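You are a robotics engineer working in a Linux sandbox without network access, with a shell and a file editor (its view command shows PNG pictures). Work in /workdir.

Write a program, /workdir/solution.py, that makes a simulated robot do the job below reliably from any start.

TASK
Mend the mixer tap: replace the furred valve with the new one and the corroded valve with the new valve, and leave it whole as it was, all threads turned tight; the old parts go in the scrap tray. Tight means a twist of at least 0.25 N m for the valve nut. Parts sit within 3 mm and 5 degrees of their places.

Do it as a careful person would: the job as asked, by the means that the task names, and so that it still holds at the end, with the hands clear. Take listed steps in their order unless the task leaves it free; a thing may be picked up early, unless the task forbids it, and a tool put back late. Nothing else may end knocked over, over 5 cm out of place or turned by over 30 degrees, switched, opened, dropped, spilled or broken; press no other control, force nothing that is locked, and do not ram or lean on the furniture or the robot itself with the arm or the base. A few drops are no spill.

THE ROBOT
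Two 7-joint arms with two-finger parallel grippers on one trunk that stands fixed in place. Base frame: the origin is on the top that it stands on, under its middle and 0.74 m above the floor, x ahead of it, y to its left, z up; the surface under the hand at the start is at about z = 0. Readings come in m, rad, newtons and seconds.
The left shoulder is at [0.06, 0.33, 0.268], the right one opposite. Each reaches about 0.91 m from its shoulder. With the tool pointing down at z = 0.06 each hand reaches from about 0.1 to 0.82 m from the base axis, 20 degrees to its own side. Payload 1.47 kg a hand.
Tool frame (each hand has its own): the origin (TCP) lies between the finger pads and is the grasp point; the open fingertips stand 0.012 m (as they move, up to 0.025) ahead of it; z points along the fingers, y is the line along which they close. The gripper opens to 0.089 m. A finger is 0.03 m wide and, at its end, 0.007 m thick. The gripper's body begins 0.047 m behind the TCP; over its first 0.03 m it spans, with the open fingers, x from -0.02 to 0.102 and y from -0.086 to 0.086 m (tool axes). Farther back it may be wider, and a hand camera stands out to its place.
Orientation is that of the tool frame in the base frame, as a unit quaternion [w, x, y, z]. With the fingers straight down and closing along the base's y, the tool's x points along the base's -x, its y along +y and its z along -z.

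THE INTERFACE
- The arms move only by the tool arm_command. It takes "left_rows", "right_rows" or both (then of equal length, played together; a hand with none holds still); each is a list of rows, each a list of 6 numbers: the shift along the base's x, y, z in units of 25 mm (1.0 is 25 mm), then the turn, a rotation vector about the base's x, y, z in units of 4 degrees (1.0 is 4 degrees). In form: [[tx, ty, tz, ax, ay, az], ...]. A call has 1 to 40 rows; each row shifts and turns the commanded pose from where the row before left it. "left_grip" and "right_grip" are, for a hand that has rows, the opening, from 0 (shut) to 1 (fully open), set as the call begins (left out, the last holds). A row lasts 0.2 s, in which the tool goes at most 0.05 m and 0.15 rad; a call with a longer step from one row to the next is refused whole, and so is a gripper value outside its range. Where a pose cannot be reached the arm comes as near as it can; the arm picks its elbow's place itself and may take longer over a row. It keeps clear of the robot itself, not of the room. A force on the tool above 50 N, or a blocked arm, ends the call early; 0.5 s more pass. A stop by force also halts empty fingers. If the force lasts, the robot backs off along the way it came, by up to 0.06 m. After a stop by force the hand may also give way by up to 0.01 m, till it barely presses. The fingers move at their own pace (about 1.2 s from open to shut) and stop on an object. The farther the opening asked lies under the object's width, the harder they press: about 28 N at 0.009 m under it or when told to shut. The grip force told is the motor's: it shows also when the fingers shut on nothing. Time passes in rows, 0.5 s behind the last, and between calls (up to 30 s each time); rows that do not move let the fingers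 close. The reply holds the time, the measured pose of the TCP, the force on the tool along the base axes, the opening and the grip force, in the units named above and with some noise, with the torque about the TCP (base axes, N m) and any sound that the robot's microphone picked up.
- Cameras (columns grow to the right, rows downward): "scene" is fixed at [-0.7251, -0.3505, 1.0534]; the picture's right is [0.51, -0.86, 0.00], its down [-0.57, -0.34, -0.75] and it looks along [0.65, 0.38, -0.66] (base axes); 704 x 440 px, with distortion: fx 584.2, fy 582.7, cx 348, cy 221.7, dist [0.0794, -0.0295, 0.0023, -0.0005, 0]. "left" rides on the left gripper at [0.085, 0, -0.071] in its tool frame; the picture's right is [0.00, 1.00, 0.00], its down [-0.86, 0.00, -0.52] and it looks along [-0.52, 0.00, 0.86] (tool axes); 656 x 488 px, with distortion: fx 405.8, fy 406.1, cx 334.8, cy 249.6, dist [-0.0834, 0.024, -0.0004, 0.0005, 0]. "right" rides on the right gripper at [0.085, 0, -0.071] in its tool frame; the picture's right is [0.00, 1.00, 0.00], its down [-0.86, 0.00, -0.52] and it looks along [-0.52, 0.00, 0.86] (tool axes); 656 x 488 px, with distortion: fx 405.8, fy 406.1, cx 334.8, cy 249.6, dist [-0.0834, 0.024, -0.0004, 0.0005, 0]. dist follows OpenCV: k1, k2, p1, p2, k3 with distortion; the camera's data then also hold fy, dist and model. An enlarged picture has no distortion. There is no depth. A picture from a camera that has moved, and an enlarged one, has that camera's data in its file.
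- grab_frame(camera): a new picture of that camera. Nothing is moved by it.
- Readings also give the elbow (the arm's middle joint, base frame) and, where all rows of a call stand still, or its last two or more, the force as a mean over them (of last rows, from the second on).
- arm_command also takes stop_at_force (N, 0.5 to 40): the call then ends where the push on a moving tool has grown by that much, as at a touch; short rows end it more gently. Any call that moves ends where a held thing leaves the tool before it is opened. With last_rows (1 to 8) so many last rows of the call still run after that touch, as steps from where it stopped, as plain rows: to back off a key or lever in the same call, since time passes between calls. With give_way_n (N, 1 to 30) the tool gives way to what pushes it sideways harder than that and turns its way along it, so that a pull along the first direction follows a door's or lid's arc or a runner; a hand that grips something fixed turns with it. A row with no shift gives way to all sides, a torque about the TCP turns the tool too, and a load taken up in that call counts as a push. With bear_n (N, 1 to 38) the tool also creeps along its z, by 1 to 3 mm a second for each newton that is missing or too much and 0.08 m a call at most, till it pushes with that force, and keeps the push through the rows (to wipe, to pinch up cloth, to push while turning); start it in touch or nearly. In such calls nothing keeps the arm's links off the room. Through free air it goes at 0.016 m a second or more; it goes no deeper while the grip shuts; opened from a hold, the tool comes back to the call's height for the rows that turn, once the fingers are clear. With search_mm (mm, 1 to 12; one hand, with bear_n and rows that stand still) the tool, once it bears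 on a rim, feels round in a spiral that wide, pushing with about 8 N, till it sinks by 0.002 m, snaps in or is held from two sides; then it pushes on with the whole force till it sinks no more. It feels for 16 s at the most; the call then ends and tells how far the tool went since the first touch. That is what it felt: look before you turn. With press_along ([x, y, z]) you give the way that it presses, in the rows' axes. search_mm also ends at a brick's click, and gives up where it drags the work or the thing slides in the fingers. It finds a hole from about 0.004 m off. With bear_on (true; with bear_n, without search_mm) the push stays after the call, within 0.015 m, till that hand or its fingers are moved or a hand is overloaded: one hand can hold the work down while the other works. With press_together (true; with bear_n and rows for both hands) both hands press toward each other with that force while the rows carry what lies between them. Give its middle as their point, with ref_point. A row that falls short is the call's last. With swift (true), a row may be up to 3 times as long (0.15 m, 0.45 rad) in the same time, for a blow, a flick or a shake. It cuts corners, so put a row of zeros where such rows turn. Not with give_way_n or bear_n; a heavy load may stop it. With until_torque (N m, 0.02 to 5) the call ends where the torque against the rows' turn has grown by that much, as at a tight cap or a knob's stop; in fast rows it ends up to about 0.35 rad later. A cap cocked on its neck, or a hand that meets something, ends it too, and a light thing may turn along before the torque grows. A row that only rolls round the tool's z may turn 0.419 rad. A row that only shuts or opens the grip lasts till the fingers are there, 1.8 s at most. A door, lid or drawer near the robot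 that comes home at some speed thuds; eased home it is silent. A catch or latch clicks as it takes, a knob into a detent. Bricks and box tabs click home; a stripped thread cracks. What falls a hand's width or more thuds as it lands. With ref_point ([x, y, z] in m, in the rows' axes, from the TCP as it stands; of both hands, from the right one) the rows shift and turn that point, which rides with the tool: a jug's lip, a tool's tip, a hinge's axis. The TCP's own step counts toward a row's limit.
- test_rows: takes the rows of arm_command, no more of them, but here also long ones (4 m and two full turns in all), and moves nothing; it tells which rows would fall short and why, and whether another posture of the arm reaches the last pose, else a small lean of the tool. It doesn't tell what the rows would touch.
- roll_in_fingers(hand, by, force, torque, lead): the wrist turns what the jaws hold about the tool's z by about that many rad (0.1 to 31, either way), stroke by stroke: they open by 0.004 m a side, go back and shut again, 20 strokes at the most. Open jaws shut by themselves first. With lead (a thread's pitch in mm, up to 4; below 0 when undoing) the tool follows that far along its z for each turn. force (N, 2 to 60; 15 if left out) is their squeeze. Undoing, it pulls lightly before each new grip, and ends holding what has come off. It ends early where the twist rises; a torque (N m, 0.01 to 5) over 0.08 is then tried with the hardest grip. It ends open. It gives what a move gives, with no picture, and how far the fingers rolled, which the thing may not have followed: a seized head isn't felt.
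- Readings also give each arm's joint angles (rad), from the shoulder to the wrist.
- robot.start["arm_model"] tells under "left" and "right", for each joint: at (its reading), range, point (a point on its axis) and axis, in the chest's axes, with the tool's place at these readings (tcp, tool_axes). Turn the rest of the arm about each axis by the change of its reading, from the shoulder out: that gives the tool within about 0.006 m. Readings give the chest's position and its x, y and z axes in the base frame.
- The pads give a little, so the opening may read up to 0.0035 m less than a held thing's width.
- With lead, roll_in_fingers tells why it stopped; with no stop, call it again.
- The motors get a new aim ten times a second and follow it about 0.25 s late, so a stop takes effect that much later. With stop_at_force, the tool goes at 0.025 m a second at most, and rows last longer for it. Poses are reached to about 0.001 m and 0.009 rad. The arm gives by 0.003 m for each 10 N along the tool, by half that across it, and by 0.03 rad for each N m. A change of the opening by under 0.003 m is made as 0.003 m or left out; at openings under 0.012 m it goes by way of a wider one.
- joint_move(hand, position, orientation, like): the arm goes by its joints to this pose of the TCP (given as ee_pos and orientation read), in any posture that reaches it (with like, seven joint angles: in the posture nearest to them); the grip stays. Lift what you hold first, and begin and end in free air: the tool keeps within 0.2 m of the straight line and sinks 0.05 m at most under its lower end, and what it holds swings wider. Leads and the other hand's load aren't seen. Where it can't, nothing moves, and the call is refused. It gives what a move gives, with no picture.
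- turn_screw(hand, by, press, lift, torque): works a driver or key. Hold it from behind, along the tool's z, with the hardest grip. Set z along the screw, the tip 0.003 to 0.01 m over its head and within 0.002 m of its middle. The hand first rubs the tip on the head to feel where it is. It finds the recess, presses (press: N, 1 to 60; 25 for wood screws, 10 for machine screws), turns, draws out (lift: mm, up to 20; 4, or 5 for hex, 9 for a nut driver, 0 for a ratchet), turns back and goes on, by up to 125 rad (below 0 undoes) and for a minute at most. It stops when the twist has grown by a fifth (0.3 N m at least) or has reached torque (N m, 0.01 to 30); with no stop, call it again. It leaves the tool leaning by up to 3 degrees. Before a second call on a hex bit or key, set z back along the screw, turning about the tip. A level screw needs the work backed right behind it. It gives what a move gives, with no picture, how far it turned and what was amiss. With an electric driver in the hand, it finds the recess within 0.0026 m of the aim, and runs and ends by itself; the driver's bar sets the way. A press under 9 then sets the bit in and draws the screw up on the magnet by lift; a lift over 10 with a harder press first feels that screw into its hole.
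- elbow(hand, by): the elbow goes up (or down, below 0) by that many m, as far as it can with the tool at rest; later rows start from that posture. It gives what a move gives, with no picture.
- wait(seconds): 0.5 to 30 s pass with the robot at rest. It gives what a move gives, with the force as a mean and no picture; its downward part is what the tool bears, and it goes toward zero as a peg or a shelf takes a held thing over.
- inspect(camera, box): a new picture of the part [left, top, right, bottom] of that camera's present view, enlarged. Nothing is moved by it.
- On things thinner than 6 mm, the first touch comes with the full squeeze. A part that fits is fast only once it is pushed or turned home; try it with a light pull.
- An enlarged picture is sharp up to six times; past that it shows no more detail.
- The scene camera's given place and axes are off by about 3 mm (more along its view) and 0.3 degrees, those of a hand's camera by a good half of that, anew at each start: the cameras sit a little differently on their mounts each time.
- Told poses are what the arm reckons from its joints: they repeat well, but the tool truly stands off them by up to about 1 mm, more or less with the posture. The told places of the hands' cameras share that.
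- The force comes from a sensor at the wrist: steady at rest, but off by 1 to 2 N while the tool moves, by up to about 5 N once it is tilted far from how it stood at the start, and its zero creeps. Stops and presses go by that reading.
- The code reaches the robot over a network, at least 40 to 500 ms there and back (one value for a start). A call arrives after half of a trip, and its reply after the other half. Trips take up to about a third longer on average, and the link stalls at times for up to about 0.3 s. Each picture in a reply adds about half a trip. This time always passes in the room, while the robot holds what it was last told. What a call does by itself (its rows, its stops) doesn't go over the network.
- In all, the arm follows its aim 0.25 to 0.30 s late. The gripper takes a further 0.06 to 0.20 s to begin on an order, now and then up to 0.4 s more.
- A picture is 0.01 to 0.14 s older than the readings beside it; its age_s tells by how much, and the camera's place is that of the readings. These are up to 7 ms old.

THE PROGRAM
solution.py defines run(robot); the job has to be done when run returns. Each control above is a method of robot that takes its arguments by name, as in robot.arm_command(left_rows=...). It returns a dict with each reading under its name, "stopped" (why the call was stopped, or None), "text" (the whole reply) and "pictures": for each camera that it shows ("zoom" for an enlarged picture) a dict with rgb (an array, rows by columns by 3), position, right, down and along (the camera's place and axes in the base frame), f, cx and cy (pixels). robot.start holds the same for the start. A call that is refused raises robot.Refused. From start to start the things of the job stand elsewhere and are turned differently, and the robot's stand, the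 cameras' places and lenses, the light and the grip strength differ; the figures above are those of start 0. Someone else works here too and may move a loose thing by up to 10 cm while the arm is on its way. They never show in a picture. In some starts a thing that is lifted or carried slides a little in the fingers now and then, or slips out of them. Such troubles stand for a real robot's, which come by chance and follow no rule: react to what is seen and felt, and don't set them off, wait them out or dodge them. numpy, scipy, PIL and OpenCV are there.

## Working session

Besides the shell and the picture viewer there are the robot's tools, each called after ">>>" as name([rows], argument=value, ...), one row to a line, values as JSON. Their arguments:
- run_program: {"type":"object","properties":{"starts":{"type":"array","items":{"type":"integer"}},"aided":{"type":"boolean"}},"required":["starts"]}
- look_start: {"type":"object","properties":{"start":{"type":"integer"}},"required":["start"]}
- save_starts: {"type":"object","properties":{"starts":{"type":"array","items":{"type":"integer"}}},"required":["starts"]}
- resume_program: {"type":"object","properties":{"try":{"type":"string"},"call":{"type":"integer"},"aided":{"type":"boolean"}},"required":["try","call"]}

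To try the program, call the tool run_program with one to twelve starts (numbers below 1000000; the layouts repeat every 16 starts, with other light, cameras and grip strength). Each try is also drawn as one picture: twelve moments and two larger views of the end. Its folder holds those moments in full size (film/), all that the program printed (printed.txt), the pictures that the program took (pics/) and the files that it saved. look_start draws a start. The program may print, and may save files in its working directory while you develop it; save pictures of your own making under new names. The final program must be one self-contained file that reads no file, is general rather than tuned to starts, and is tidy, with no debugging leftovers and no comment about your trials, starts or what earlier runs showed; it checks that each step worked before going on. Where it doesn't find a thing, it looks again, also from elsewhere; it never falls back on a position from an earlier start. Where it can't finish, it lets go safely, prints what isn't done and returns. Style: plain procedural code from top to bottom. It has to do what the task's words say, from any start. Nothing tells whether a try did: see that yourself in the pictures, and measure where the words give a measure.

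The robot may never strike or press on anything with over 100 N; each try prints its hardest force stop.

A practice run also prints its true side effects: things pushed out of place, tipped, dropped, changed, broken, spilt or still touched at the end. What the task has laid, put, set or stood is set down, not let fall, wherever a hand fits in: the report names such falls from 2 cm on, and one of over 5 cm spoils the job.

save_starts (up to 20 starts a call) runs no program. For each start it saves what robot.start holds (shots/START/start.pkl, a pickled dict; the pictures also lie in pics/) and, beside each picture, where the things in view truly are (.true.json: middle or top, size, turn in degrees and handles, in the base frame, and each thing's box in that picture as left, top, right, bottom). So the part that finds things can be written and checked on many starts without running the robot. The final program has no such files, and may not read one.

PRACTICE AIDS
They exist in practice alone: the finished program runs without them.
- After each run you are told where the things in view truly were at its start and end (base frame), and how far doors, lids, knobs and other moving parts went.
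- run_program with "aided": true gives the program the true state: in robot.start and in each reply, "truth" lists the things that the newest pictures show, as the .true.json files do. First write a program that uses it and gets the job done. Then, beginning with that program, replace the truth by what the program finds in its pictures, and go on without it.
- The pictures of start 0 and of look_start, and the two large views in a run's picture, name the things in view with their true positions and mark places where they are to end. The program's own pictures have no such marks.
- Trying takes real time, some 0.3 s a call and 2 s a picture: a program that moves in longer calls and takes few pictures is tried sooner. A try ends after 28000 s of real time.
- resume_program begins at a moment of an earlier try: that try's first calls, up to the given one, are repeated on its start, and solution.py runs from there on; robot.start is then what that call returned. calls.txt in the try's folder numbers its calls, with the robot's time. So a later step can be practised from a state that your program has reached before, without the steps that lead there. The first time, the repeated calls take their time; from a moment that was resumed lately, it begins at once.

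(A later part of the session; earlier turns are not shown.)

View /tmp/m.png

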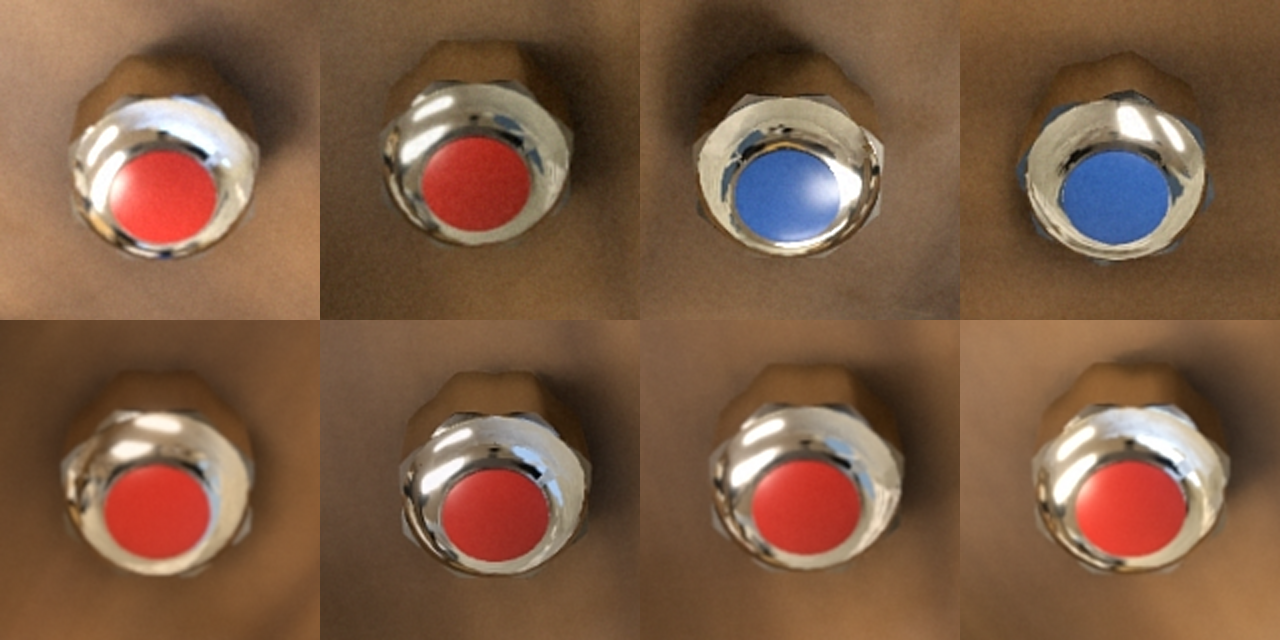

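```bash
cd /workdir && ls && wc -l src/* && cat src/10_head.py
```

```text
build.sh
dev
pics
runs
shots
solution.py
src
start0
   69 src/10_head.py
  410 src/20_motion.py
  291 src/30_vision.py
  480 src/40_task.py
 1250 total
"""Replace both valves of a mixer tap with a two-armed robot.

Each column is stripped (head, shroud, nut, old valve), given a new valve and built up again.
A tool pose is [x, y, z, yaw, pitch]: yaw is the bearing of the camera's side of the hand, and
pitch leans the fingers from straight down toward that side. The tap's own axes are u, from the
hot column to the cold one, and w, along the spout.
"""
import cv2
import numpy as np
from scipy import ndimage
from scipy.spatial.transform import Rotation

UP = np.array([0.0, 0.0, 1.0])
STILL = [0.0] * 6

# The robot.
HANDS = ('left', 'right')
OTHER = {'left': 'right', 'right': 'left'}
SHOULDER = {'left': np.array([0.06, 0.33, 0.268]), 'right': np.array([0.06, -0.33, 0.268])}
UPPER_ARM, UPPER_ARM_SKEW = 0.2977, 0.1773
FOREARM, FOREARM_SKEW = 0.3512, 0.2225
WRIST_OFFSET, WRIST_TO_TCP = 0.076, 0.2468
FULL_OPENING = 0.089
MAX_TWIST = np.radians(160)
PITCHES = np.radians([0, 15, -15, 28, -28, 40])
CAMERA = np.array([0.085, 0.0, -0.071])
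CAMERA_LEAN = np.radians(31)
HOVER = 0.075

# The tap, and the bench round it.
COLUMN_PITCH = 0.18
CAP_RADIUS, CAP_HEIGHT = 0.0112, 0.166
THREAD_PITCH = 0.0015
TIGHT = 0.35
SPOUT = np.array([[0.0, 0.09], [0.0, 0.14], [0.02, 0.152], [0.145, 0.177], [0.168, 0.15]])
BENCH_U, BENCH_W = (-0.68, 0.68), (-0.3, 0.5)
WALL_U, WALL_W = 0.78, 0.54
TRAY_SIZE = np.array([0.13, 0.1, 0.028])
TRAY_FLOOR = 0.004

# The parts. shape: cylinders (radius, from, to) along the axis; width: what the jaws hold;
# pad: how far over the foot the fingers end; seat, entry: the foot's height on the column
# when the part is home, and when it first meets the column.
KINDS = {
    'head': dict(shape=[(0.0213, 0, 0.026), (CAP_RADIUS, 0.0325, 0.0325)],
                 width=0.0426, pad=0.004, seat=0.1335, entry=0.154),
    'shroud': dict(shape=[(0.0235, 0, 0.018), (0.0215, 0.0305, 0.0305), (0.0048, 0.0305, 0.0305)],
                   width=0.047, pad=0.004, seat=0.102, entry=0.127),
    'nut': dict(shape=[(0.019, 0, 0.0155), (0.0085, 0.0155, 0.0155)],
                width=0.0385, pad=0.004, seat=0.1037, entry=0.118),
    'valve': dict(shape=[(0.012, 0, 0.026), (0.008, 0.026, 0.042), (0.004, 0.042, 0.066)],
                  width=0.016, pad=0.029, seat=0.088, entry=0.114),
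}
GOOD_FIT = {'head': 0.8, 'shroud': 0.4, 'nut': 0.4, 'valve': 0.4}

# The map of what else stands on the bench.
MAP_CORNER, MAP_CELL, MAP_SHAPE = np.array([-0.4, -1.0, 0.0]), 0.01, (160, 200, 45)
TALLEST = 0.28

# What the program knows: the robot, its last readings, the tap's axes, the parts and the room.
WORLD = {}


class Trouble(Exception):
    """A step cannot be finished."""


class Lost(Trouble):
    """A part is not where it should be."""
```

```bash
cd /workdir && cat src/20_motion.py
```

```text
# ---------------------------------------------------------------- geometry

def unit(v):
    return v / np.maximum(np.linalg.norm(v, axis=-1, keepdims=True), 1e-9)


def wrap(angle):
    return (angle + np.pi) % (2 * np.pi) - np.pi


def bearing(v):
    return np.arctan2(v[..., 1], v[..., 0])


def heading(angle):
    return np.stack([np.cos(angle), np.sin(angle), np.zeros_like(angle)], -1)


def apart(a, b):
    """The level distance between points."""
    return np.linalg.norm(a[..., :2] - b[..., :2], axis=-1)


def grid(reach, step):
    """Level offsets that fill a square."""
    steps = np.arange(-round(reach / step), round(reach / step) + 1) * step
    return np.stack(np.meshgrid(steps, steps, [0]), -1).reshape(-1, 3)


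def tool_axes(poses):
    """Rotation matrices whose columns are the tool's x, y and z."""
    side, pitch = heading(poses[..., 3]), poses[..., 4:5]
    x = np.cos(pitch) * side + np.sin(pitch) * UP
    z = np.sin(pitch) * side - np.cos(pitch) * UP
    return np.stack([x, np.cross(z, x), z], -1)


def shifted(poses, shift):
    return np.concatenate([poses[..., :3] + shift, poses[..., 3:]], -1)


def backed(poses, distance):
    return shifted(poses, -distance * tool_axes(poses)[..., 2])


def tap_point(u, w, z=0.0):
    """Tap coordinates to the base frame."""
    along = heading(WORLD['tap_yaw'])
    u, w, z = (np.asarray(v, float)[..., None] for v in (u, w, z))
    return WORLD['tap_origin'] + u * along + w * np.cross(UP, along) + z * UP


def tap_coordinates(points):
    along = heading(WORLD['tap_yaw'])[:2]
    d = points[..., :2] - WORLD['tap_origin'][:2]
    return d @ along, d @ [-along[1], along[0]]


def on_bench(points, margin=0.0):
    u, w = tap_coordinates(points)
    return ((u > BENCH_U[0] + margin) & (u < BENCH_U[1] - margin)
            & (w > BENCH_W[0] + margin) & (w < BENCH_W[1] - margin))


def length(kind):
    return KINDS[kind]['shape'][-1][2]


def girth(kind):
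    return KINDS[kind]['shape'][0][0]


# ---------------------------------------------------------------- reach and clearance

def angle_about(axis, a, b):
    return np.arctan2((np.cross(a, b) * axis).sum(-1), (a * b).sum(-1))


def posture(hand, poses):
    """The arm with its elbow upright: joint angles, elbow, wrist, forearm direction and the reach left over."""
    axes = tool_axes(poses)
    along = axes[..., 2]
    flange = poses[:, :3] - WRIST_TO_TCP * along - SHOULDER[hand]
    pivot = unit(np.cross(UP, flange))
    for _ in range(8):
        out = unit(np.cross(along, pivot))
        wrist = flange - WRIST_OFFSET * out
        radial = heading(bearing(wrist))
        side = np.cross(UP, radial)
        span = np.linalg.norm(wrist, axis=1)
        rise = np.arctan2(wrist[:, 2], (wrist * radial).sum(1))
        rise += np.arccos(np.clip((UPPER_ARM ** 2 + span ** 2 - FOREARM ** 2) / (2 * UPPER_ARM * span), -1, 1))
        elbow = UPPER_ARM * (np.cos(rise)[:, None] * radial + np.sin(rise)[:, None] * UP)
        slope = np.arctan2((wrist - elbow)[:, 2], ((wrist - elbow) * radial).sum(1)) - FOREARM_SKEW
        fore = np.cos(slope)[:, None] * radial + np.sin(slope)[:, None] * UP
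        bend = np.cross(fore, along) + 1e-3 * side
        pivot = unit(pivot + unit(bend * np.sign((bend * side).sum(1, keepdims=True))))
    joints = np.column_stack([bearing(wrist), np.pi / 2 - UPPER_ARM_SKEW - rise, 0 * rise,
                              (rise + UPPER_ARM_SKEW - slope) % (2 * np.pi), angle_about(fore, side, pivot),
                              angle_about(pivot, fore, along), angle_about(along, out, axes[..., 0])])
    joints[:, ::2] *= 1 if hand == 'right' else -1
    slack = np.minimum.reduce([span - 0.143, 0.647 - span, (wrist * heading(bearing(flange))).sum(1) - 0.05,
                               0.1 * (1.4 - np.abs(joints[:, 4])), 0.1 * (2.3 - np.abs(joints[:, 0]))])
    return joints, elbow + SHOULDER[hand], wrist + SHOULDER[hand], fore, slack


def hand_balls(opening):
    """Balls (x, y, z, radius) in tool axes that cover the gripper and its camera."""
    tip, y = np.interp(opening, [0.04, 0.07, FULL_OPENING], [0.025, 0.019, 0.012]), opening / 2
    half = np.array([(-0.01, y + 0.003, tip - 0.005, 0.005), (0.01, y + 0.003, tip - 0.005, 0.005),
                     (-0.008, y + 0.005, tip - 0.018, 0.007), (0.008, y + 0.005, tip - 0.018, 0.007),
                     (0, y + 0.008, tip - 0.037, 0.015), (0, y + 0.022, tip - 0.062, 0.019),
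                     (0, 0.028, -0.09, 0.033), (0.091, 0.008, -0.081, 0.026)])
    body = [(0.06, 0, -0.125, 0.022), (0, 0, -0.135, 0.048), (0, 0, -0.19, 0.046), (0, 0, -0.245, 0.05)]
    return np.vstack([half, half * [1, -1, 1, 1], body])


def robot_balls(hand, poses, opening, extra=()):
    """Centres and radii of balls that cover the hand and the arm at each pose, the shoulder last."""
    local = np.vstack([np.reshape(extra, (-1, 4)), hand_balls(opening)])
    _, elbow, wrist, fore, slack = posture(hand, poses)
    inward = np.cross(UP, heading(bearing(wrist - SHOULDER[hand]))) * (1 if hand == 'right' else -1)
    upper = elbow - SHOULDER[hand]
    arm = [wrist - back * fore for back in (0, 0.09, 0.18, 0.27)]
    arm += [elbow - back * upper + aside * inward for back, aside in
            ((0, 0.04), (0, -0.04), (0.3, 0.03), (0.6, 0.07), (0.8, 0.08), (1, 0.08), (1, -0.01))]
    centres = poses[:, None, :3] + local[:, :3] @ tool_axes(poses).transpose(0, 2, 1)
    return np.concatenate([centres, np.stack(arm, 1)], 1), np.r_[local[:, 3], [0.055] * len(arm)], slack


def ball_gap(points, centres, radii):
    square = (points ** 2).sum(-1)[..., None] - 2 * points @ centres.T + (centres ** 2).sum(1)
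    return (np.sqrt(np.maximum(square, 0)) - radii).min(-1)


def prism_gap(points, prisms):
    """Distance to standing prisms (x, y, yaw, half length, half width, corner radius, height)."""
    x, y, yaw, half_length, half_width, radius, height = np.array(prisms, float).T
    dx, dy = points[..., 0, None] - x, points[..., 1, None] - y
    a = np.maximum(np.abs(dx * np.cos(yaw) + dy * np.sin(yaw)) - half_length, 0)
    b = np.maximum(np.abs(dy * np.cos(yaw) - dx * np.sin(yaw)) - half_width, 0)
    aside, above = np.hypot(a, b) - radius, points[..., 2, None] - height
    return (np.hypot(np.maximum(aside, 0), np.maximum(above, 0)) + np.minimum(np.maximum(aside, above), 0)).min(-1)


def known_prisms(spare=None):
    """The robot's feet, the tap, the tray and the loose parts, but for what stands at `spare`."""
    prisms = [(0, 0, 0, 0, 0, 0.05, 0.06), (-0.02, 0, 0, 0.1, 0.035, 0, 0.1)]
    for x, y, _ in SHOULDER.values():
        prisms += [(x, y, 0, 0, 0, 0.055, 0.32), (x, y, 0, 0, 0, 0.064, 0.015), (x - 0.07, y, 0, 0.03, 0.025, 0, 0.05)]
    posts = [(part['foot'] + part['axis'] * length(part['kind']) / 2, part) for part in WORLD['parts']
             if part['place'] in ('bench', 'tray')]
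    posts = [(middle, girth(part['kind']) + np.hypot(*part['axis'][:2]) * length(part['kind']) / 3, 2 * middle[2])
             for middle, part in posts]
    if 'tap_origin' in WORLD:
        tap = (*WORLD['tap_origin'][:2], WORLD['tap_yaw'])
        prisms += [(*tap, 0.15, 0.045, 0, 0.066), (*tap, 0.18, 0.045, 0, 0.015), (*tap, 0.09, 0, 0.022, 0.092)]
        posts += [(tap_point(u, 0), 0.024, CAP_HEIGHT) for u in (-COLUMN_PITCH / 2, COLUMN_PITCH / 2)]
    if 'tray' in WORLD:
        middle, yaw = WORLD['tray']
        for turn, (out, half) in zip(np.arange(4) * np.pi / 2, [TRAY_SIZE[:2] / 2, TRAY_SIZE[1::-1] / 2] * 2):
            prisms.append((*(middle + out * heading(yaw + turn))[:2], yaw + turn, 0, half, 0.002, TRAY_SIZE[2]))
    return prisms + [(*middle[:2], 0, 0, 0, radius, top) for middle, radius, top in posts
                     if spare is None or apart(middle, spare) > 0.015]


def room_gap(points, spare=None):
    """Distance to the walls, the trunk and all that stands on the bench."""
    trunk = np.vstack([np.linspace([0, 0, 0.09], [-0.155, 0, 0.7], 20), [-0.1, 0, 0.8]])
    gaps = [prism_gap(points, known_prisms(spare)), ball_gap(points, trunk, np.r_[[0.025] * 20, 0.11])]
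    if 'tap_origin' in WORLD:
        spout = np.concatenate([np.linspace(a, b, 8) for a, b in zip(SPOUT, SPOUT[1:])])
        u, w = tap_coordinates(points)
        gaps += [ball_gap(points, tap_point(0, spout[:, 0], spout[:, 1]), 0.013), WALL_U - u, WALL_W - w]
    if 'clutter' in WORLD:
        cells = np.moveaxis((points - MAP_CORNER) / MAP_CELL, -1, 0)
        gaps.append(ndimage.map_coordinates(WORLD['clutter'], cells, order=1, mode='nearest'))
    else:
        gaps.append(points[..., 2] - TALLEST)
    return np.minimum.reduce(gaps)


def clearances(hand, poses, opening, extra=(), spare=None, mind_other=False):
    """For each pose, the room round each ball of the robot and the reach that is left."""
    centres, radii, slack = robot_balls(hand, poses, opening, extra)
    centres, radii = centres[:, :-4], radii[:-4]
    gaps = room_gap(centres, spare) - radii
    gaps = np.minimum(gaps, np.where(radii > 0.018, centres[..., 2] - radii + 0.005, 1))
    if mind_other:
        others, their_radii, _ = robot_balls(OTHER[hand], here(OTHER[hand])[None], 0.07)
        gaps = np.minimum(gaps, ball_gap(centres, others[0], their_radii) - radii)
    else:
        gaps = np.minimum(gaps, ball_gap(centres, SHOULDER[OTHER[hand]] + np.outer([0, 0.06, 0.12], UP), 0.07) - radii)
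    return np.column_stack([gaps, slack])


def cramp(gaps, least=0.003):
    """How cramped each pose is: 0 in the open, 1 for each ball that touches, inf where it won't do."""
    return np.where(gaps.min(-1) < least, np.inf, (np.maximum(1 - gaps / 0.04, 0) ** 2).sum(-1))


def twist(hand, poses):
    return wrap(poses[..., 3] - bearing(poses[..., :3] - SHOULDER[hand]))


# ---------------------------------------------------------------- moving

def call(name, **arguments):
    reply = getattr(WORLD['robot'], name)(**arguments)
    WORLD['now'].update({key: value for key, value in reply.items() if key.startswith(HANDS)})
    return reply


def reading(hand, name):
    return np.array(WORLD['now'][hand + '_' + name])


def orientation(hand):
    return Rotation.from_quat(np.roll(reading(hand, 'orientation'), -1))


def here(hand):
    _, y, z = orientation(hand).as_matrix().T
    side = np.cross(UP, y)
    return np.r_[reading(hand, 'ee_pos'), bearing(side), np.arctan2(z @ side, -z[2])]


def row(shift, turn=(0, 0, 0)):
    return (np.asarray(shift) / 0.025).tolist() + (np.degrees(turn) / 4).tolist()


def rows_through(hand, poses):
    """The rows that lead from the measured pose through these poses."""
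    places = np.vstack([reading(hand, 'ee_pos'), poses[:, :3]])
    turns = Rotation.concatenate([orientation(hand), Rotation.from_matrix(tool_axes(poses))])
    return [row(s, t) for s, t in zip(np.diff(places, axis=0), (turns[1:] * turns[:-1].inv()).as_rotvec())]


def check_hold(hand, reply):
    """Raise Lost when what the hand held is gone."""
    part = WORLD['held'].get(hand)
    if part and ('left the tool' in reply['text'] or reading(hand, 'opening') < 0.4 * KINDS[part['kind']]['width']):
        del WORLD['held'][hand]
        part.update(place='lost', foot=here(hand)[:3] * [1, 1, 0])
        raise Lost('the %s slipped out of the fingers' % part['name'])


def play(hand, rows, opening=None, **options):
    """Run rows until they are through or a call is stopped."""
    if opening is not None:
        options[hand + '_grip'] = min(1.0, opening / FULL_OPENING)
    for first in range(0, len(rows), 40):
        reply = call('arm_command', **{hand + '_rows': rows[first:first + 40]}, **options)
        check_hold(hand, reply)
        if reply['stopped']:
            break
    return reply


def set_jaws(hand, opening):
    play(hand, [STILL], opening)
    return float(reading(hand, 'opening'))


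def straight(hand, goal, step=0.03, **options):
    start = here(hand)
    change = np.r_[goal[:3] - start[:3], wrap(goal[3] - start[3]), goal[4] - start[4]]
    count = int(max(np.linalg.norm(change[:3]) / step, np.linalg.norm(change[3:]) / 0.12)) + 1
    return play(hand, rows_through(hand, start + np.linspace(0, change, count + 1)[1:]), **options)


def settle(hand, goal):
    """Take out what is left of the level error."""
    for _ in range(3):
        if apart(here(hand), goal) < 0.0005:
            break
        play(hand, [row((goal - here(hand))[:3] * [0.5, 0.5, 0])])


def to_polar(hand, pose):
    d = pose[:3] - SHOULDER[hand]
    return np.array([bearing(d), np.hypot(d[0], d[1]), pose[2], twist(hand, pose), pose[4]])


def from_polar(hand, polar):
    places = SHOULDER[hand] * [1, 1, 0] + polar[:, 1:2] * heading(polar[:, 0]) + polar[:, 2:3] * UP
    return np.column_stack([places, polar[:, 0] + polar[:, 3], polar[:, 4]])


def polar_path(hand, corners):
    """Poses, one a row, along corners (bearing, radius, height, twist, pitch) about the arm's foot."""
    chain = [corners[:1]]
    for a, b in zip(corners, corners[1:]):
        d = b - a
        count = max(np.linalg.norm([d[0] * max(a[1], b[1]), d[1], d[2]]) / 0.035,
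                    np.hypot(d[0] + d[3], d[4]) / 0.125, abs(d[3]) / 0.2)
        if count > 1e-6:
            chain.append(np.linspace(a, b, int(count) + 2)[1:])
    return from_polar(hand, np.vstack(chain))


def load_balls(hand):
    """Balls in tool axes that cover what the hand holds."""
    part = WORLD['held'].get(hand)
    if not part:
        return ()
    radius = girth(part['kind'])
    return [(*(part['grasp'] + z * part['lean']), radius) for z in (radius / 2, length(part['kind']) - radius / 2)]


def routes(hand, goal, opening, mind_other):
    """Clear ways to the goal, the best first. Each is three legs: up, round the arm's foot, and down."""
    a, b = to_polar(hand, here(hand)), to_polar(hand, goal)
    wrist_joint = reading(hand, 'joint angles')[6] * (1 if hand == 'left' else -1)
    a[3] = wrist_joint + wrap(a[3] - wrist_joint)
    hop = abs(a[0] - b[0]) < 0.2 and abs(reading(hand, 'joint angles')[2]) < 0.5
    lowest = max(a[2], b[2], 0.16 if apart(here(hand), goal) > 0.03 else 0)
    found = []
    for height in np.unique(np.maximum([0, 0.22, 0.28, 0.35, 0.42], lowest)):
        for radius in (a[1], b[1], 0.3, 0.45, 0.6):
            corners = np.array([a, a, a, b, b, b])
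            corners[1:5, 2] = height
            corners[2:4, 1] = radius
            corners[2:4, 4] *= hop
            for i in (1, 4):
                while corners[i, 1] > radius and posture(hand, from_polar(hand, corners[i:i + 1]))[4][0] < 0.005:
                    corners[i, 1] -= 0.01
            legs = [polar_path(hand, corners[some]) for some in (slice(0, 3), slice(2, 4), slice(3, 6))]
            gaps = clearances(hand, np.vstack(legs), opening, load_balls(hand), mind_other=mind_other)
            least = np.full(len(gaps), min(0.008, gaps[0].min() - 0.003, gaps[-1].min() - 0.003))
            least[len(legs[0]) - 1:len(gaps) - len(legs[2]) + 1] = least[0] if hop else 0.015
            cost = len(gaps) + 5 * cramp(gaps, least).sum()
            if cost < np.inf:
                found.append((cost, len(found), [np.vstack(legs)] if hop else legs))
    return [legs for _, _, legs in sorted(found)]


def in_reach(hand, poses):
    """Ask the robot whether it can follow these poses."""
    some = np.unique(np.linspace(0, len(poses) - 1, 40).round().astype(int))
    return 'fall short' not in call('test_rows', **{hand + '_rows': rows_through(hand, poses[some])})['text']


def swing(hand, goal):
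    """Go by the joints, which also sets the elbow upright again."""
    quaternion = np.roll(Rotation.from_matrix(tool_axes(goal)).as_quat(), 1)
    reply = call('joint_move', hand=hand, position=goal[:3].tolist(), orientation=quaternion.tolist(),
                 like=np.clip(posture(hand, goal[None])[0][0], -3.04, 3.04).tolist())
    check_hold(hand, reply)
    return reply


def follow(hand, legs, opening=None):
    """Take a route. False, with the hand in free air, where it proves out of reach."""
    for index, leg in enumerate(legs):
        last = index == len(legs) - 1
        if index == 1:
            steps = int(abs(np.unwrap(bearing(leg[:, :3] - SHOULDER[hand]))[[0, -1]] @ [1, -1]) / 1.0) + 1
            try:
                replies = [swing(hand, leg[(len(leg) - 1) * (step + 1) // steps]) for step in range(steps)]
            except WORLD['robot'].Refused:
                return False
        elif len(leg) > 1 or last:
            if not in_reach(hand, leg):
                return False
            moves = np.r_[True, np.abs(np.diff(leg, axis=0)).max(1) > 1e-6]
            replies = [play(hand, rows_through(hand, leg[moves]) + [STILL] * last, opening)]
        else:
            continue
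        if any(reply['stopped'] for reply in replies):
            raise Trouble('the %s arm was stopped on its way' % hand)
    return np.linalg.norm(here(hand)[:3] - legs[-1][-1, :3]) < 0.01


def make_room(hand, path, berth):
    """Send the other arm to a place of rest where it gives this path a berth."""
    idle = OTHER[hand]
    busy, busy_radii, _ = robot_balls(hand, path[::-2], 0.07)
    outward = 1 if idle == 'left' else -1
    rests = from_polar(idle, np.array([(outward * angle, radius, 0.38, 0, 0) for radius in (0.34, 0.47, 0.6)
                                       for angle in np.radians(np.arange(-45, 131, 12.5))]))
    rests[:, 3] += np.clip(twist(idle, here(idle)), -2, 2)
    rests = np.vstack([here(idle), rests])
    centres, radii, _ = robot_balls(idle, rests, 0.07)
    gaps = ball_gap(centres, busy.reshape(-1, 3), np.tile(busy_radii, len(busy))) - radii
    cost = (np.maximum(1 - gaps / berth, 0) ** 2).sum(1) + 3 * (gaps.min(1) < 0.025)
    cost[1:] += 0.15 + 0.1 * apart(rests[1:], rests[0]) + cramp(clearances(idle, rests[1:], 0.07) / 2, 0.01)
    for index in np.argsort(cost)[:6]:
        if index == 0:
            return
        for legs in routes(idle, rests[index], float(reading(idle, 'opening')), True)[:1]:
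            if follow(idle, legs):
                return


def travel(hand, goal, opening=None, then=()):
    """Go to a pose by a clear way. False where it, or the poses to be gone through next, cannot be reached."""
    corners = np.vstack([goal, *then])
    onward = np.vstack([goal] + [np.linspace(a, b, 12) for a, b in zip(corners, corners[1:])])
    for attempt in range(3):
        ways = routes(hand, goal, max(opening or 0, float(reading(hand, 'opening'))), False)
        if not ways:
            break
        legs = ways[min(attempt * attempt, len(ways) - 1)]
        make_room(hand, np.vstack([*legs, onward]), 0.1 + 0.1 * attempt)
        if follow(hand, legs, opening) and (len(then) == 0 or in_reach(hand, onward)):
            return True
    return False
```

```bash
cd /workdir && cat src/30_vision.py
```

```text
# ---------------------------------------------------------------- pictures

def snap(hand):
    """A picture from this hand, with the camera's place corrected."""
    picture = call('grab_frame', camera=hand)['pictures'][hand]
    return prepared(picture, orientation(hand).apply(WORLD['camera_error'].get(hand, np.zeros(3))))


def prepared(picture, error=0.0):
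    picture = dict(picture, **{key: np.array(picture[key], float) for key in ('position', 'right', 'down', 'along')})
    picture['position'] -= error
    picture['rgb'] = picture['rgb'].astype(np.float32)
    return picture


def project(picture, points):
    d = points - picture['position']
    depth = np.maximum(d @ picture['along'], 1e-3)
    x, y = d @ picture['right'] / depth, d @ picture['down'] / depth
    k1, k2, p1, p2, k3 = picture.get('dist', [0] * 5)
    r = np.minimum(x * x + y * y, 2)
    gain = 1 + r * (k1 + r * (k2 + r * k3))
    x, y = x * gain + 2 * p1 * x * y + p2 * (r + 2 * x * x), y * gain + p1 * (r + 2 * y * y) + 2 * p2 * x * y
    return np.stack([picture['cx'] + picture['f'] * x, picture['cy'] + picture.get('fy', picture['f']) * y], -1)


def on_plane(picture, pixels, height):
    """Where the rays through these pixels meet a level plane."""
    lens = np.array([[picture['f'], 0, picture['cx']], [0, picture.get('fy', picture['f']), picture['cy']], [0, 0, 1]])
    flat = cv2.undistortPoints(np.float64(pixels).reshape(-1, 1, 2), lens, np.float64(picture.get('dist', [0] * 5)))
    rays = picture['along'] + flat[:, 0] @ [picture['right'], picture['down']]
    return picture['position'] + rays * (height - picture['position'][2]) / np.minimum(rays[:, 2:], -0.05)


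def sample(image, pixels):
    """The image's values at a table of pixels; 0 outside it."""
    return cv2.remap(np.float32(image), np.float32(np.clip(pixels, -9, 9999)), None, cv2.INTER_LINEAR)


def colour_mask(picture, colour):
    r, g, b = np.moveaxis(cv2.GaussianBlur(picture['rgb'], (0, 0), 1) + 4, -1, 0)
    if colour == 'red':
        return (r - g) - np.abs(g - b) > 0.28 * r + 4
    return (b - r > 0.3 * b + 4) & (b > 0.95 * g)


def wood_mask(picture):
    """The wide stretches of the picture that are as warm in colour as the bench."""
    r, _, b = np.moveaxis(cv2.GaussianBlur(picture['rgb'], (0, 0), 2) + 4, -1, 0)
    warmth = np.log(r / b)
    labels, _ = ndimage.label(ndimage.binary_opening(warmth > max(0.3, 0.58 * np.percentile(warmth, 80)), iterations=3))
    return (np.bincount(labels.ravel())[labels] > 6000) & (labels > 0)


def bare_reach(picture, points):
    """How far round each point of a table of points the picture shows plain wood."""
    light = np.log(cv2.GaussianBlur(picture['rgb'].mean(2), (0, 0), 1.5) + 15)
    plain = wood_mask(picture) & (np.hypot(*np.gradient(light)) < 0.035) & ~colour_mask(picture, 'red')
    pixels = ndimage.distance_transform_edt(np.pad(plain[1:-1, 1:-1], 1))
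    return sample(pixels, project(picture, points)) * ((points - picture['position']) @ picture['along']) / picture['f']


def patches(picture, mask, height):
    """Middle and area of each patch of the mask, taken to lie level at this height."""
    _, _, stats, middles = cv2.connectedComponentsWithStats(mask.astype(np.uint8))
    points = on_plane(picture, np.nan_to_num(middles), height)
    depth = (points - picture['position']) @ picture['along']
    areas = stats[:, 4] * depth ** 3 / (picture['f'] ** 2 * (picture['position'][2] - height))
    return [(point, area) for point, area, count in zip(points[1:], areas[1:], stats[1:, 4]) if count >= 12]


def in_sight(picture, point):
    """Whether nothing known stands between the camera and this point."""
    return room_gap(np.linspace(picture['position'], point, 60)[:-1], spare=point).min() > 0.001


# ---------------------------------------------------------------- fitting a part's outline

def edge_field(image, blur):
    """Edge strength by direction (the structure tensor), evened out by the contrast nearby."""
    smooth = cv2.GaussianBlur(image, (0, 0), blur)
    gx, gy = (np.atleast_3d(cv2.Sobel(smooth, -1, *order)) / 8 for order in ((1, 0), (0, 1)))
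    field = np.dstack([(gx * gx).mean(2), (gx * gy).mean(2), (gy * gy).mean(2)])
    return field / (cv2.GaussianBlur(field[..., 0] + field[..., 2], (0, 0), 3 * blur) + (1.7 / blur) ** 2)[..., None]


def outline(shape, feet, axes, eye):
    """Points and tangents on the rims and sides of a stack of cylinders, and which of them the eye sees."""
    sight = eye - feet
    height = (sight * axes).sum(1, keepdims=True)
    front = unit(sight - height * axes + 1e-7)
    distance = (sight * front).sum(1, keepdims=True)
    spots = []
    for radius, low, high in shape:
        for z in sorted({low, high}):
            spots += [(radius, a, z, 0) for a in np.linspace(0, 2 * np.pi, max(12, int(radius * 2500)), endpoint=False)]
        spots += [(radius, a, z, 1) for a in (-np.pi / 2, np.pi / 2) for z in np.arange(low + 0.002, high, 0.003)]
    radius, angle, z, side = np.array(spots).T
    angle = angle - side * np.sign(angle) * np.arcsin(np.minimum(radius / distance, 1))
    x, y = radius * np.cos(angle), radius * np.sin(angle)
    dx, dy, dz = distance - x, -y, height - z + 1e-9
    nearest = -(x * dx + y * dy) / (dx * dx + dy * dy)
    seen = np.ones(x.shape, bool)
    for solid, low, high in shape:
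        if high > low:
            a, b = (low + 2e-4 - z) / dz, (high - 2e-4 - z) / dz
            first, last = np.maximum(np.minimum(a, b), 0), np.maximum(a, b)
            t = np.clip(nearest, first, last)
            seen &= (last <= first) | (np.hypot(x + t * dx, y + t * dy) > solid - 2e-4)
    frame = np.stack([front, np.cross(axes, front), axes], 1)
    points = feet[:, None] + np.stack([x, y, z + 0 * x], -1) @ frame
    tangents = np.stack([-y / radius * (1 - side), x / radius * (1 - side), side + 0 * x], -1) @ frame
    return points, tangents, seen


def match(picture, field, shape, feet, axes):
    """How well the outline lies on edges of its own direction, for each foot and axis."""
    scores = []
    for first in range(0, len(feet), 2000):
        some = slice(first, first + 2000)
        points, tangents, seen = outline(shape, feet[some], np.broadcast_to(axes, feet.shape)[some], picture['position'])
        pixels = project(picture, points)
        tx, ty = np.moveaxis(unit(project(picture, points + 1e-4 * tangents) - pixels), -1, 0)
        xx, xy, yy = np.moveaxis(sample(field, pixels), -1, 0)
        across = np.sqrt(np.maximum(ty * ty * xx - 2 * tx * ty * xy + tx * tx * yy, 0))
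        along = np.sqrt(np.maximum(tx * tx * xx + 2 * tx * ty * xy + ty * ty * yy, 0))
        scores.append(((across - along) * seen).sum(1) / seen.sum(1))
    return np.concatenate(scores)


def appearance(picture, part):
    """The image and the shape that show a standing part best: of a head, only its coloured cap."""
    r, g, b = np.moveaxis(picture['rgb'], -1, 0)
    if part['kind'] == 'head':
        return r - g if part['colour'] == 'red' else b - r, KINDS['head']['shape'][-1:]
    return picture['rgb'], KINDS[part['kind']]['shape']


def fit_standing(picture, part, foot, reach):
    """The best place for a standing part within reach of this foot, and its score."""
    image, shape = appearance(picture, part)
    pixel = np.linalg.norm(foot - picture['position']) / picture['f']
    for blur, step in ((2, 2.5), (1, 0.6), (1, 0.1)):
        feet = foot + grid(reach, step * pixel)
        scores = match(picture, edge_field(image, blur), shape, feet, UP)
        foot, reach = feet[scores.argmax()], step * pixel
    return foot, scores.max()


# ---------------------------------------------------------------- looking round

def view(point, distance, avoid=()):
    """A picture of a point from above, by the hand that gets there best, from none of the places `avoid`."""
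    options = []
    for hand in HANDS:
        yaws, leans = (a.ravel() for a in np.meshgrid(np.arange(12) * np.pi / 6, np.radians([0, 15, 30, 45])))
        eyes = point + distance * (np.sin(leans)[:, None] * heading(yaws) + np.cos(leans)[:, None] * UP)
        poses = np.column_stack([eyes, yaws, CAMERA_LEAN - leans])
        poses = shifted(poses, -tool_axes(poses) @ CAMERA)
        sight = room_gap(np.linspace(eyes, point + 0.07 * UP, 12), spare=point).min(0) if 'clutter' in WORLD else 1
        cost = (cramp(clearances(hand, poses, FULL_OPENING), 0.012) + 2 * leans + apart(poses, here(hand))
                + 0.1 * np.abs(twist(hand, poses) - twist(hand, here(hand))) + 3 * (sight < 0.01)
                + np.where(np.abs(twist(hand, poses)) < MAX_TWIST - 0.3, 0, np.inf)
                + sum(2 * (apart(eyes, shoulder) < 0.2) for shoulder in SHOULDER.values())
                + sum(5 * (np.linalg.norm(eyes - eye, axis=1) < 0.4 * distance) for eye in avoid))
        options += [(c, hand, pose) for c, pose in zip(cost, poses) if c < np.inf]
    for _, hand, pose in sorted(options, key=lambda option: option[0])[:6]:
        if travel(hand, pose, FULL_OPENING):
            return snap(hand)
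    return None


def cap_pair(picture):
    """The roundest red and blue caps that stand a tap's width apart, or None."""
    caps = {'red': [], 'blue': []}
    for colour, found in caps.items():
        for point, area in patches(picture, colour_mask(picture, colour), CAP_HEIGHT):
            if 0.35 < area / (np.pi * CAP_RADIUS ** 2) < 1.7:
                foot = point - length('head') * UP
                found.append(fit_standing(picture, dict(kind='head', colour=colour), foot, 0.005))
    pairs = [(min(a, b), hot, cold) for hot, a in caps['red'] for cold, b in caps['blue']
             if abs(apart(hot, cold) - COLUMN_PITCH) < 0.01]
    score, hot, cold = max(pairs, key=lambda pair: pair[0], default=(0, None, None))
    return (hot, cold) if score > 0.8 else None


def set_tap(hot, cold):
    WORLD['tap_origin'] = (hot + cold) / 2 * [1, 1, 0]
    WORLD['tap_yaw'] = bearing(cold - hot)


def tap_pictures():
    """Pictures to seek the tap in: those of the start, then with the hands turned, then from other places."""
    start = WORLD['robot'].start['pictures']
    yield from (prepared(start[camera]) for camera in HANDS + ('scene',))
    for angle in (0, 1.6, -1.6):
        for hand in HANDS:
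            pose = here(hand)
            pose[2:] = max(pose[2], 0.4), pose[3] - twist(hand, pose) + angle, 0
            if travel(hand, pose):
                yield snap(hand)
    yield from filter(None, (view(np.array([x, y, 0.0]), 0.55) for x in (0.25, 0.55) for y in (0, 0.35, -0.35)))


def find_tap():
    """Find both caps, and see them again from above. Returns that picture."""
    for picture in tap_pictures():
        caps = cap_pair(picture)
        if caps:
            set_tap(*caps)
            above = view(tap_point(0, -0.06), 0.5)
            caps = above and cap_pair(above)
            if caps:
                set_tap(*caps)
                return above
    raise Trouble('the tap was not found')


def map_points():
    return MAP_CORNER + MAP_CELL * np.stack(np.meshgrid(*map(np.arange, MAP_SHAPE[:2]), [0], indexing='ij'), -1)[:, :, 0]


def update_map(pictures):
    """Whatever the camera sees bare wood through is empty; what is left and is large stands in the way."""
    ground = map_points()
    heights = WORLD.setdefault('heights', np.full(MAP_SHAPE[:2], TALLEST))
    for picture in pictures:
        WORLD['bare'] = np.maximum(WORLD.get('bare', 0), bare_reach(picture, ground))
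        wood = wood_mask(picture)
        for z in np.arange(0, TALLEST, 0.02):
            heights[(sample(wood, project(picture, ground + z * UP)) > 0.9) & (heights > z)] = z
    unknown = on_bench(ground) & (prism_gap(ground, known_prisms()) > 0.06)
    large = ndimage.grey_opening(ndimage.grey_closing(heights, 3) * unknown, 7)
    solid = np.arange(MAP_SHAPE[2]) * MAP_CELL < ndimage.grey_dilation(large, 3)[..., None]
    WORLD['clutter'] = ndimage.distance_transform_edt(~solid) * MAP_CELL


def spot_tray(picture):
    """Middle and yaw of the red tray where the picture shows all of it, else None."""
    mask = ndimage.binary_opening(colour_mask(picture, 'red'), iterations=1)
    contours, _ = cv2.findContours(mask.astype(np.uint8), cv2.RETR_EXTERNAL, cv2.CHAIN_APPROX_NONE)
    for contour in sorted(contours, key=len, reverse=True)[:4]:
        rim = on_plane(picture, contour[:, 0], TRAY_SIZE[2] * 0.8)
        middle, size, angle = cv2.minAreaRect(np.float32(rim[:, :2]))
        middle = np.r_[middle, 0.0]
        if np.abs(np.sort(size)[::-1] - TRAY_SIZE[:2] - 0.003).max() < 0.014 and on_bench(middle):
            return middle, np.radians(angle + (90 if size[1] > size[0] else 0))
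    return None


def new_part(kind, name, foot, place, colour=None):
    part = dict(kind=kind, name=name, foot=foot, axis=UP, place=place, colour=colour, yaw=None)
    WORLD['parts'].append(part)
    return part


def spot_new_valves(picture):
    """Feet of the blue valves that stand on the bench in this picture."""
    feet = []
    for point, area in patches(picture, colour_mask(picture, 'blue'), 0.018):
        if 1.2e-4 < area < 1.6e-3 and on_bench(point) and in_sight(picture, point + 0.01 * UP):
            foot, score = fit_standing(picture, dict(kind='valve'), point * [1, 1, 0], 0.012)
            if score > 0.45:
                feet.append(foot)
    return feet


def spare_valves():
    return [part for part in WORLD['parts'] if part['name'] == 'new valve' and part['place'] != 'tap']


def survey(pictures, valves_wanted):
    """Look over the bench for the tray, the new valves and what stands in the way."""
    near = [(-0.3, -0.1), (-0.2, 0.2), (0.15, 0.14), (0.3, -0.08)]
    far = [(-0.1, -0.15), (0.15, -0.2), (-0.5, 0.05), (0.5, 0.05), (-0.15, 0.38), (-0.45, 0.3), (-0.5, -0.2), (0.5, -0.2)]
    for places in [near] + [[place] for place in far]:
        pictures += filter(None, [view(tap_point(u, w), 0.48) for u, w in places])
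        for picture in pictures:
            tray = spot_tray(picture)
            if tray:
                WORLD['tray'] = tray
        update_map(pictures)
        for picture in pictures[::-1]:
            for foot in spot_new_valves(picture):
                if all(apart(foot, part['foot']) > 0.022 for part in spare_valves()):
                    new_part('valve', 'new valve', foot, 'bench')
        pictures = []
        if 'tray' in WORLD and len(spare_valves()) >= valves_wanted:
            return
```

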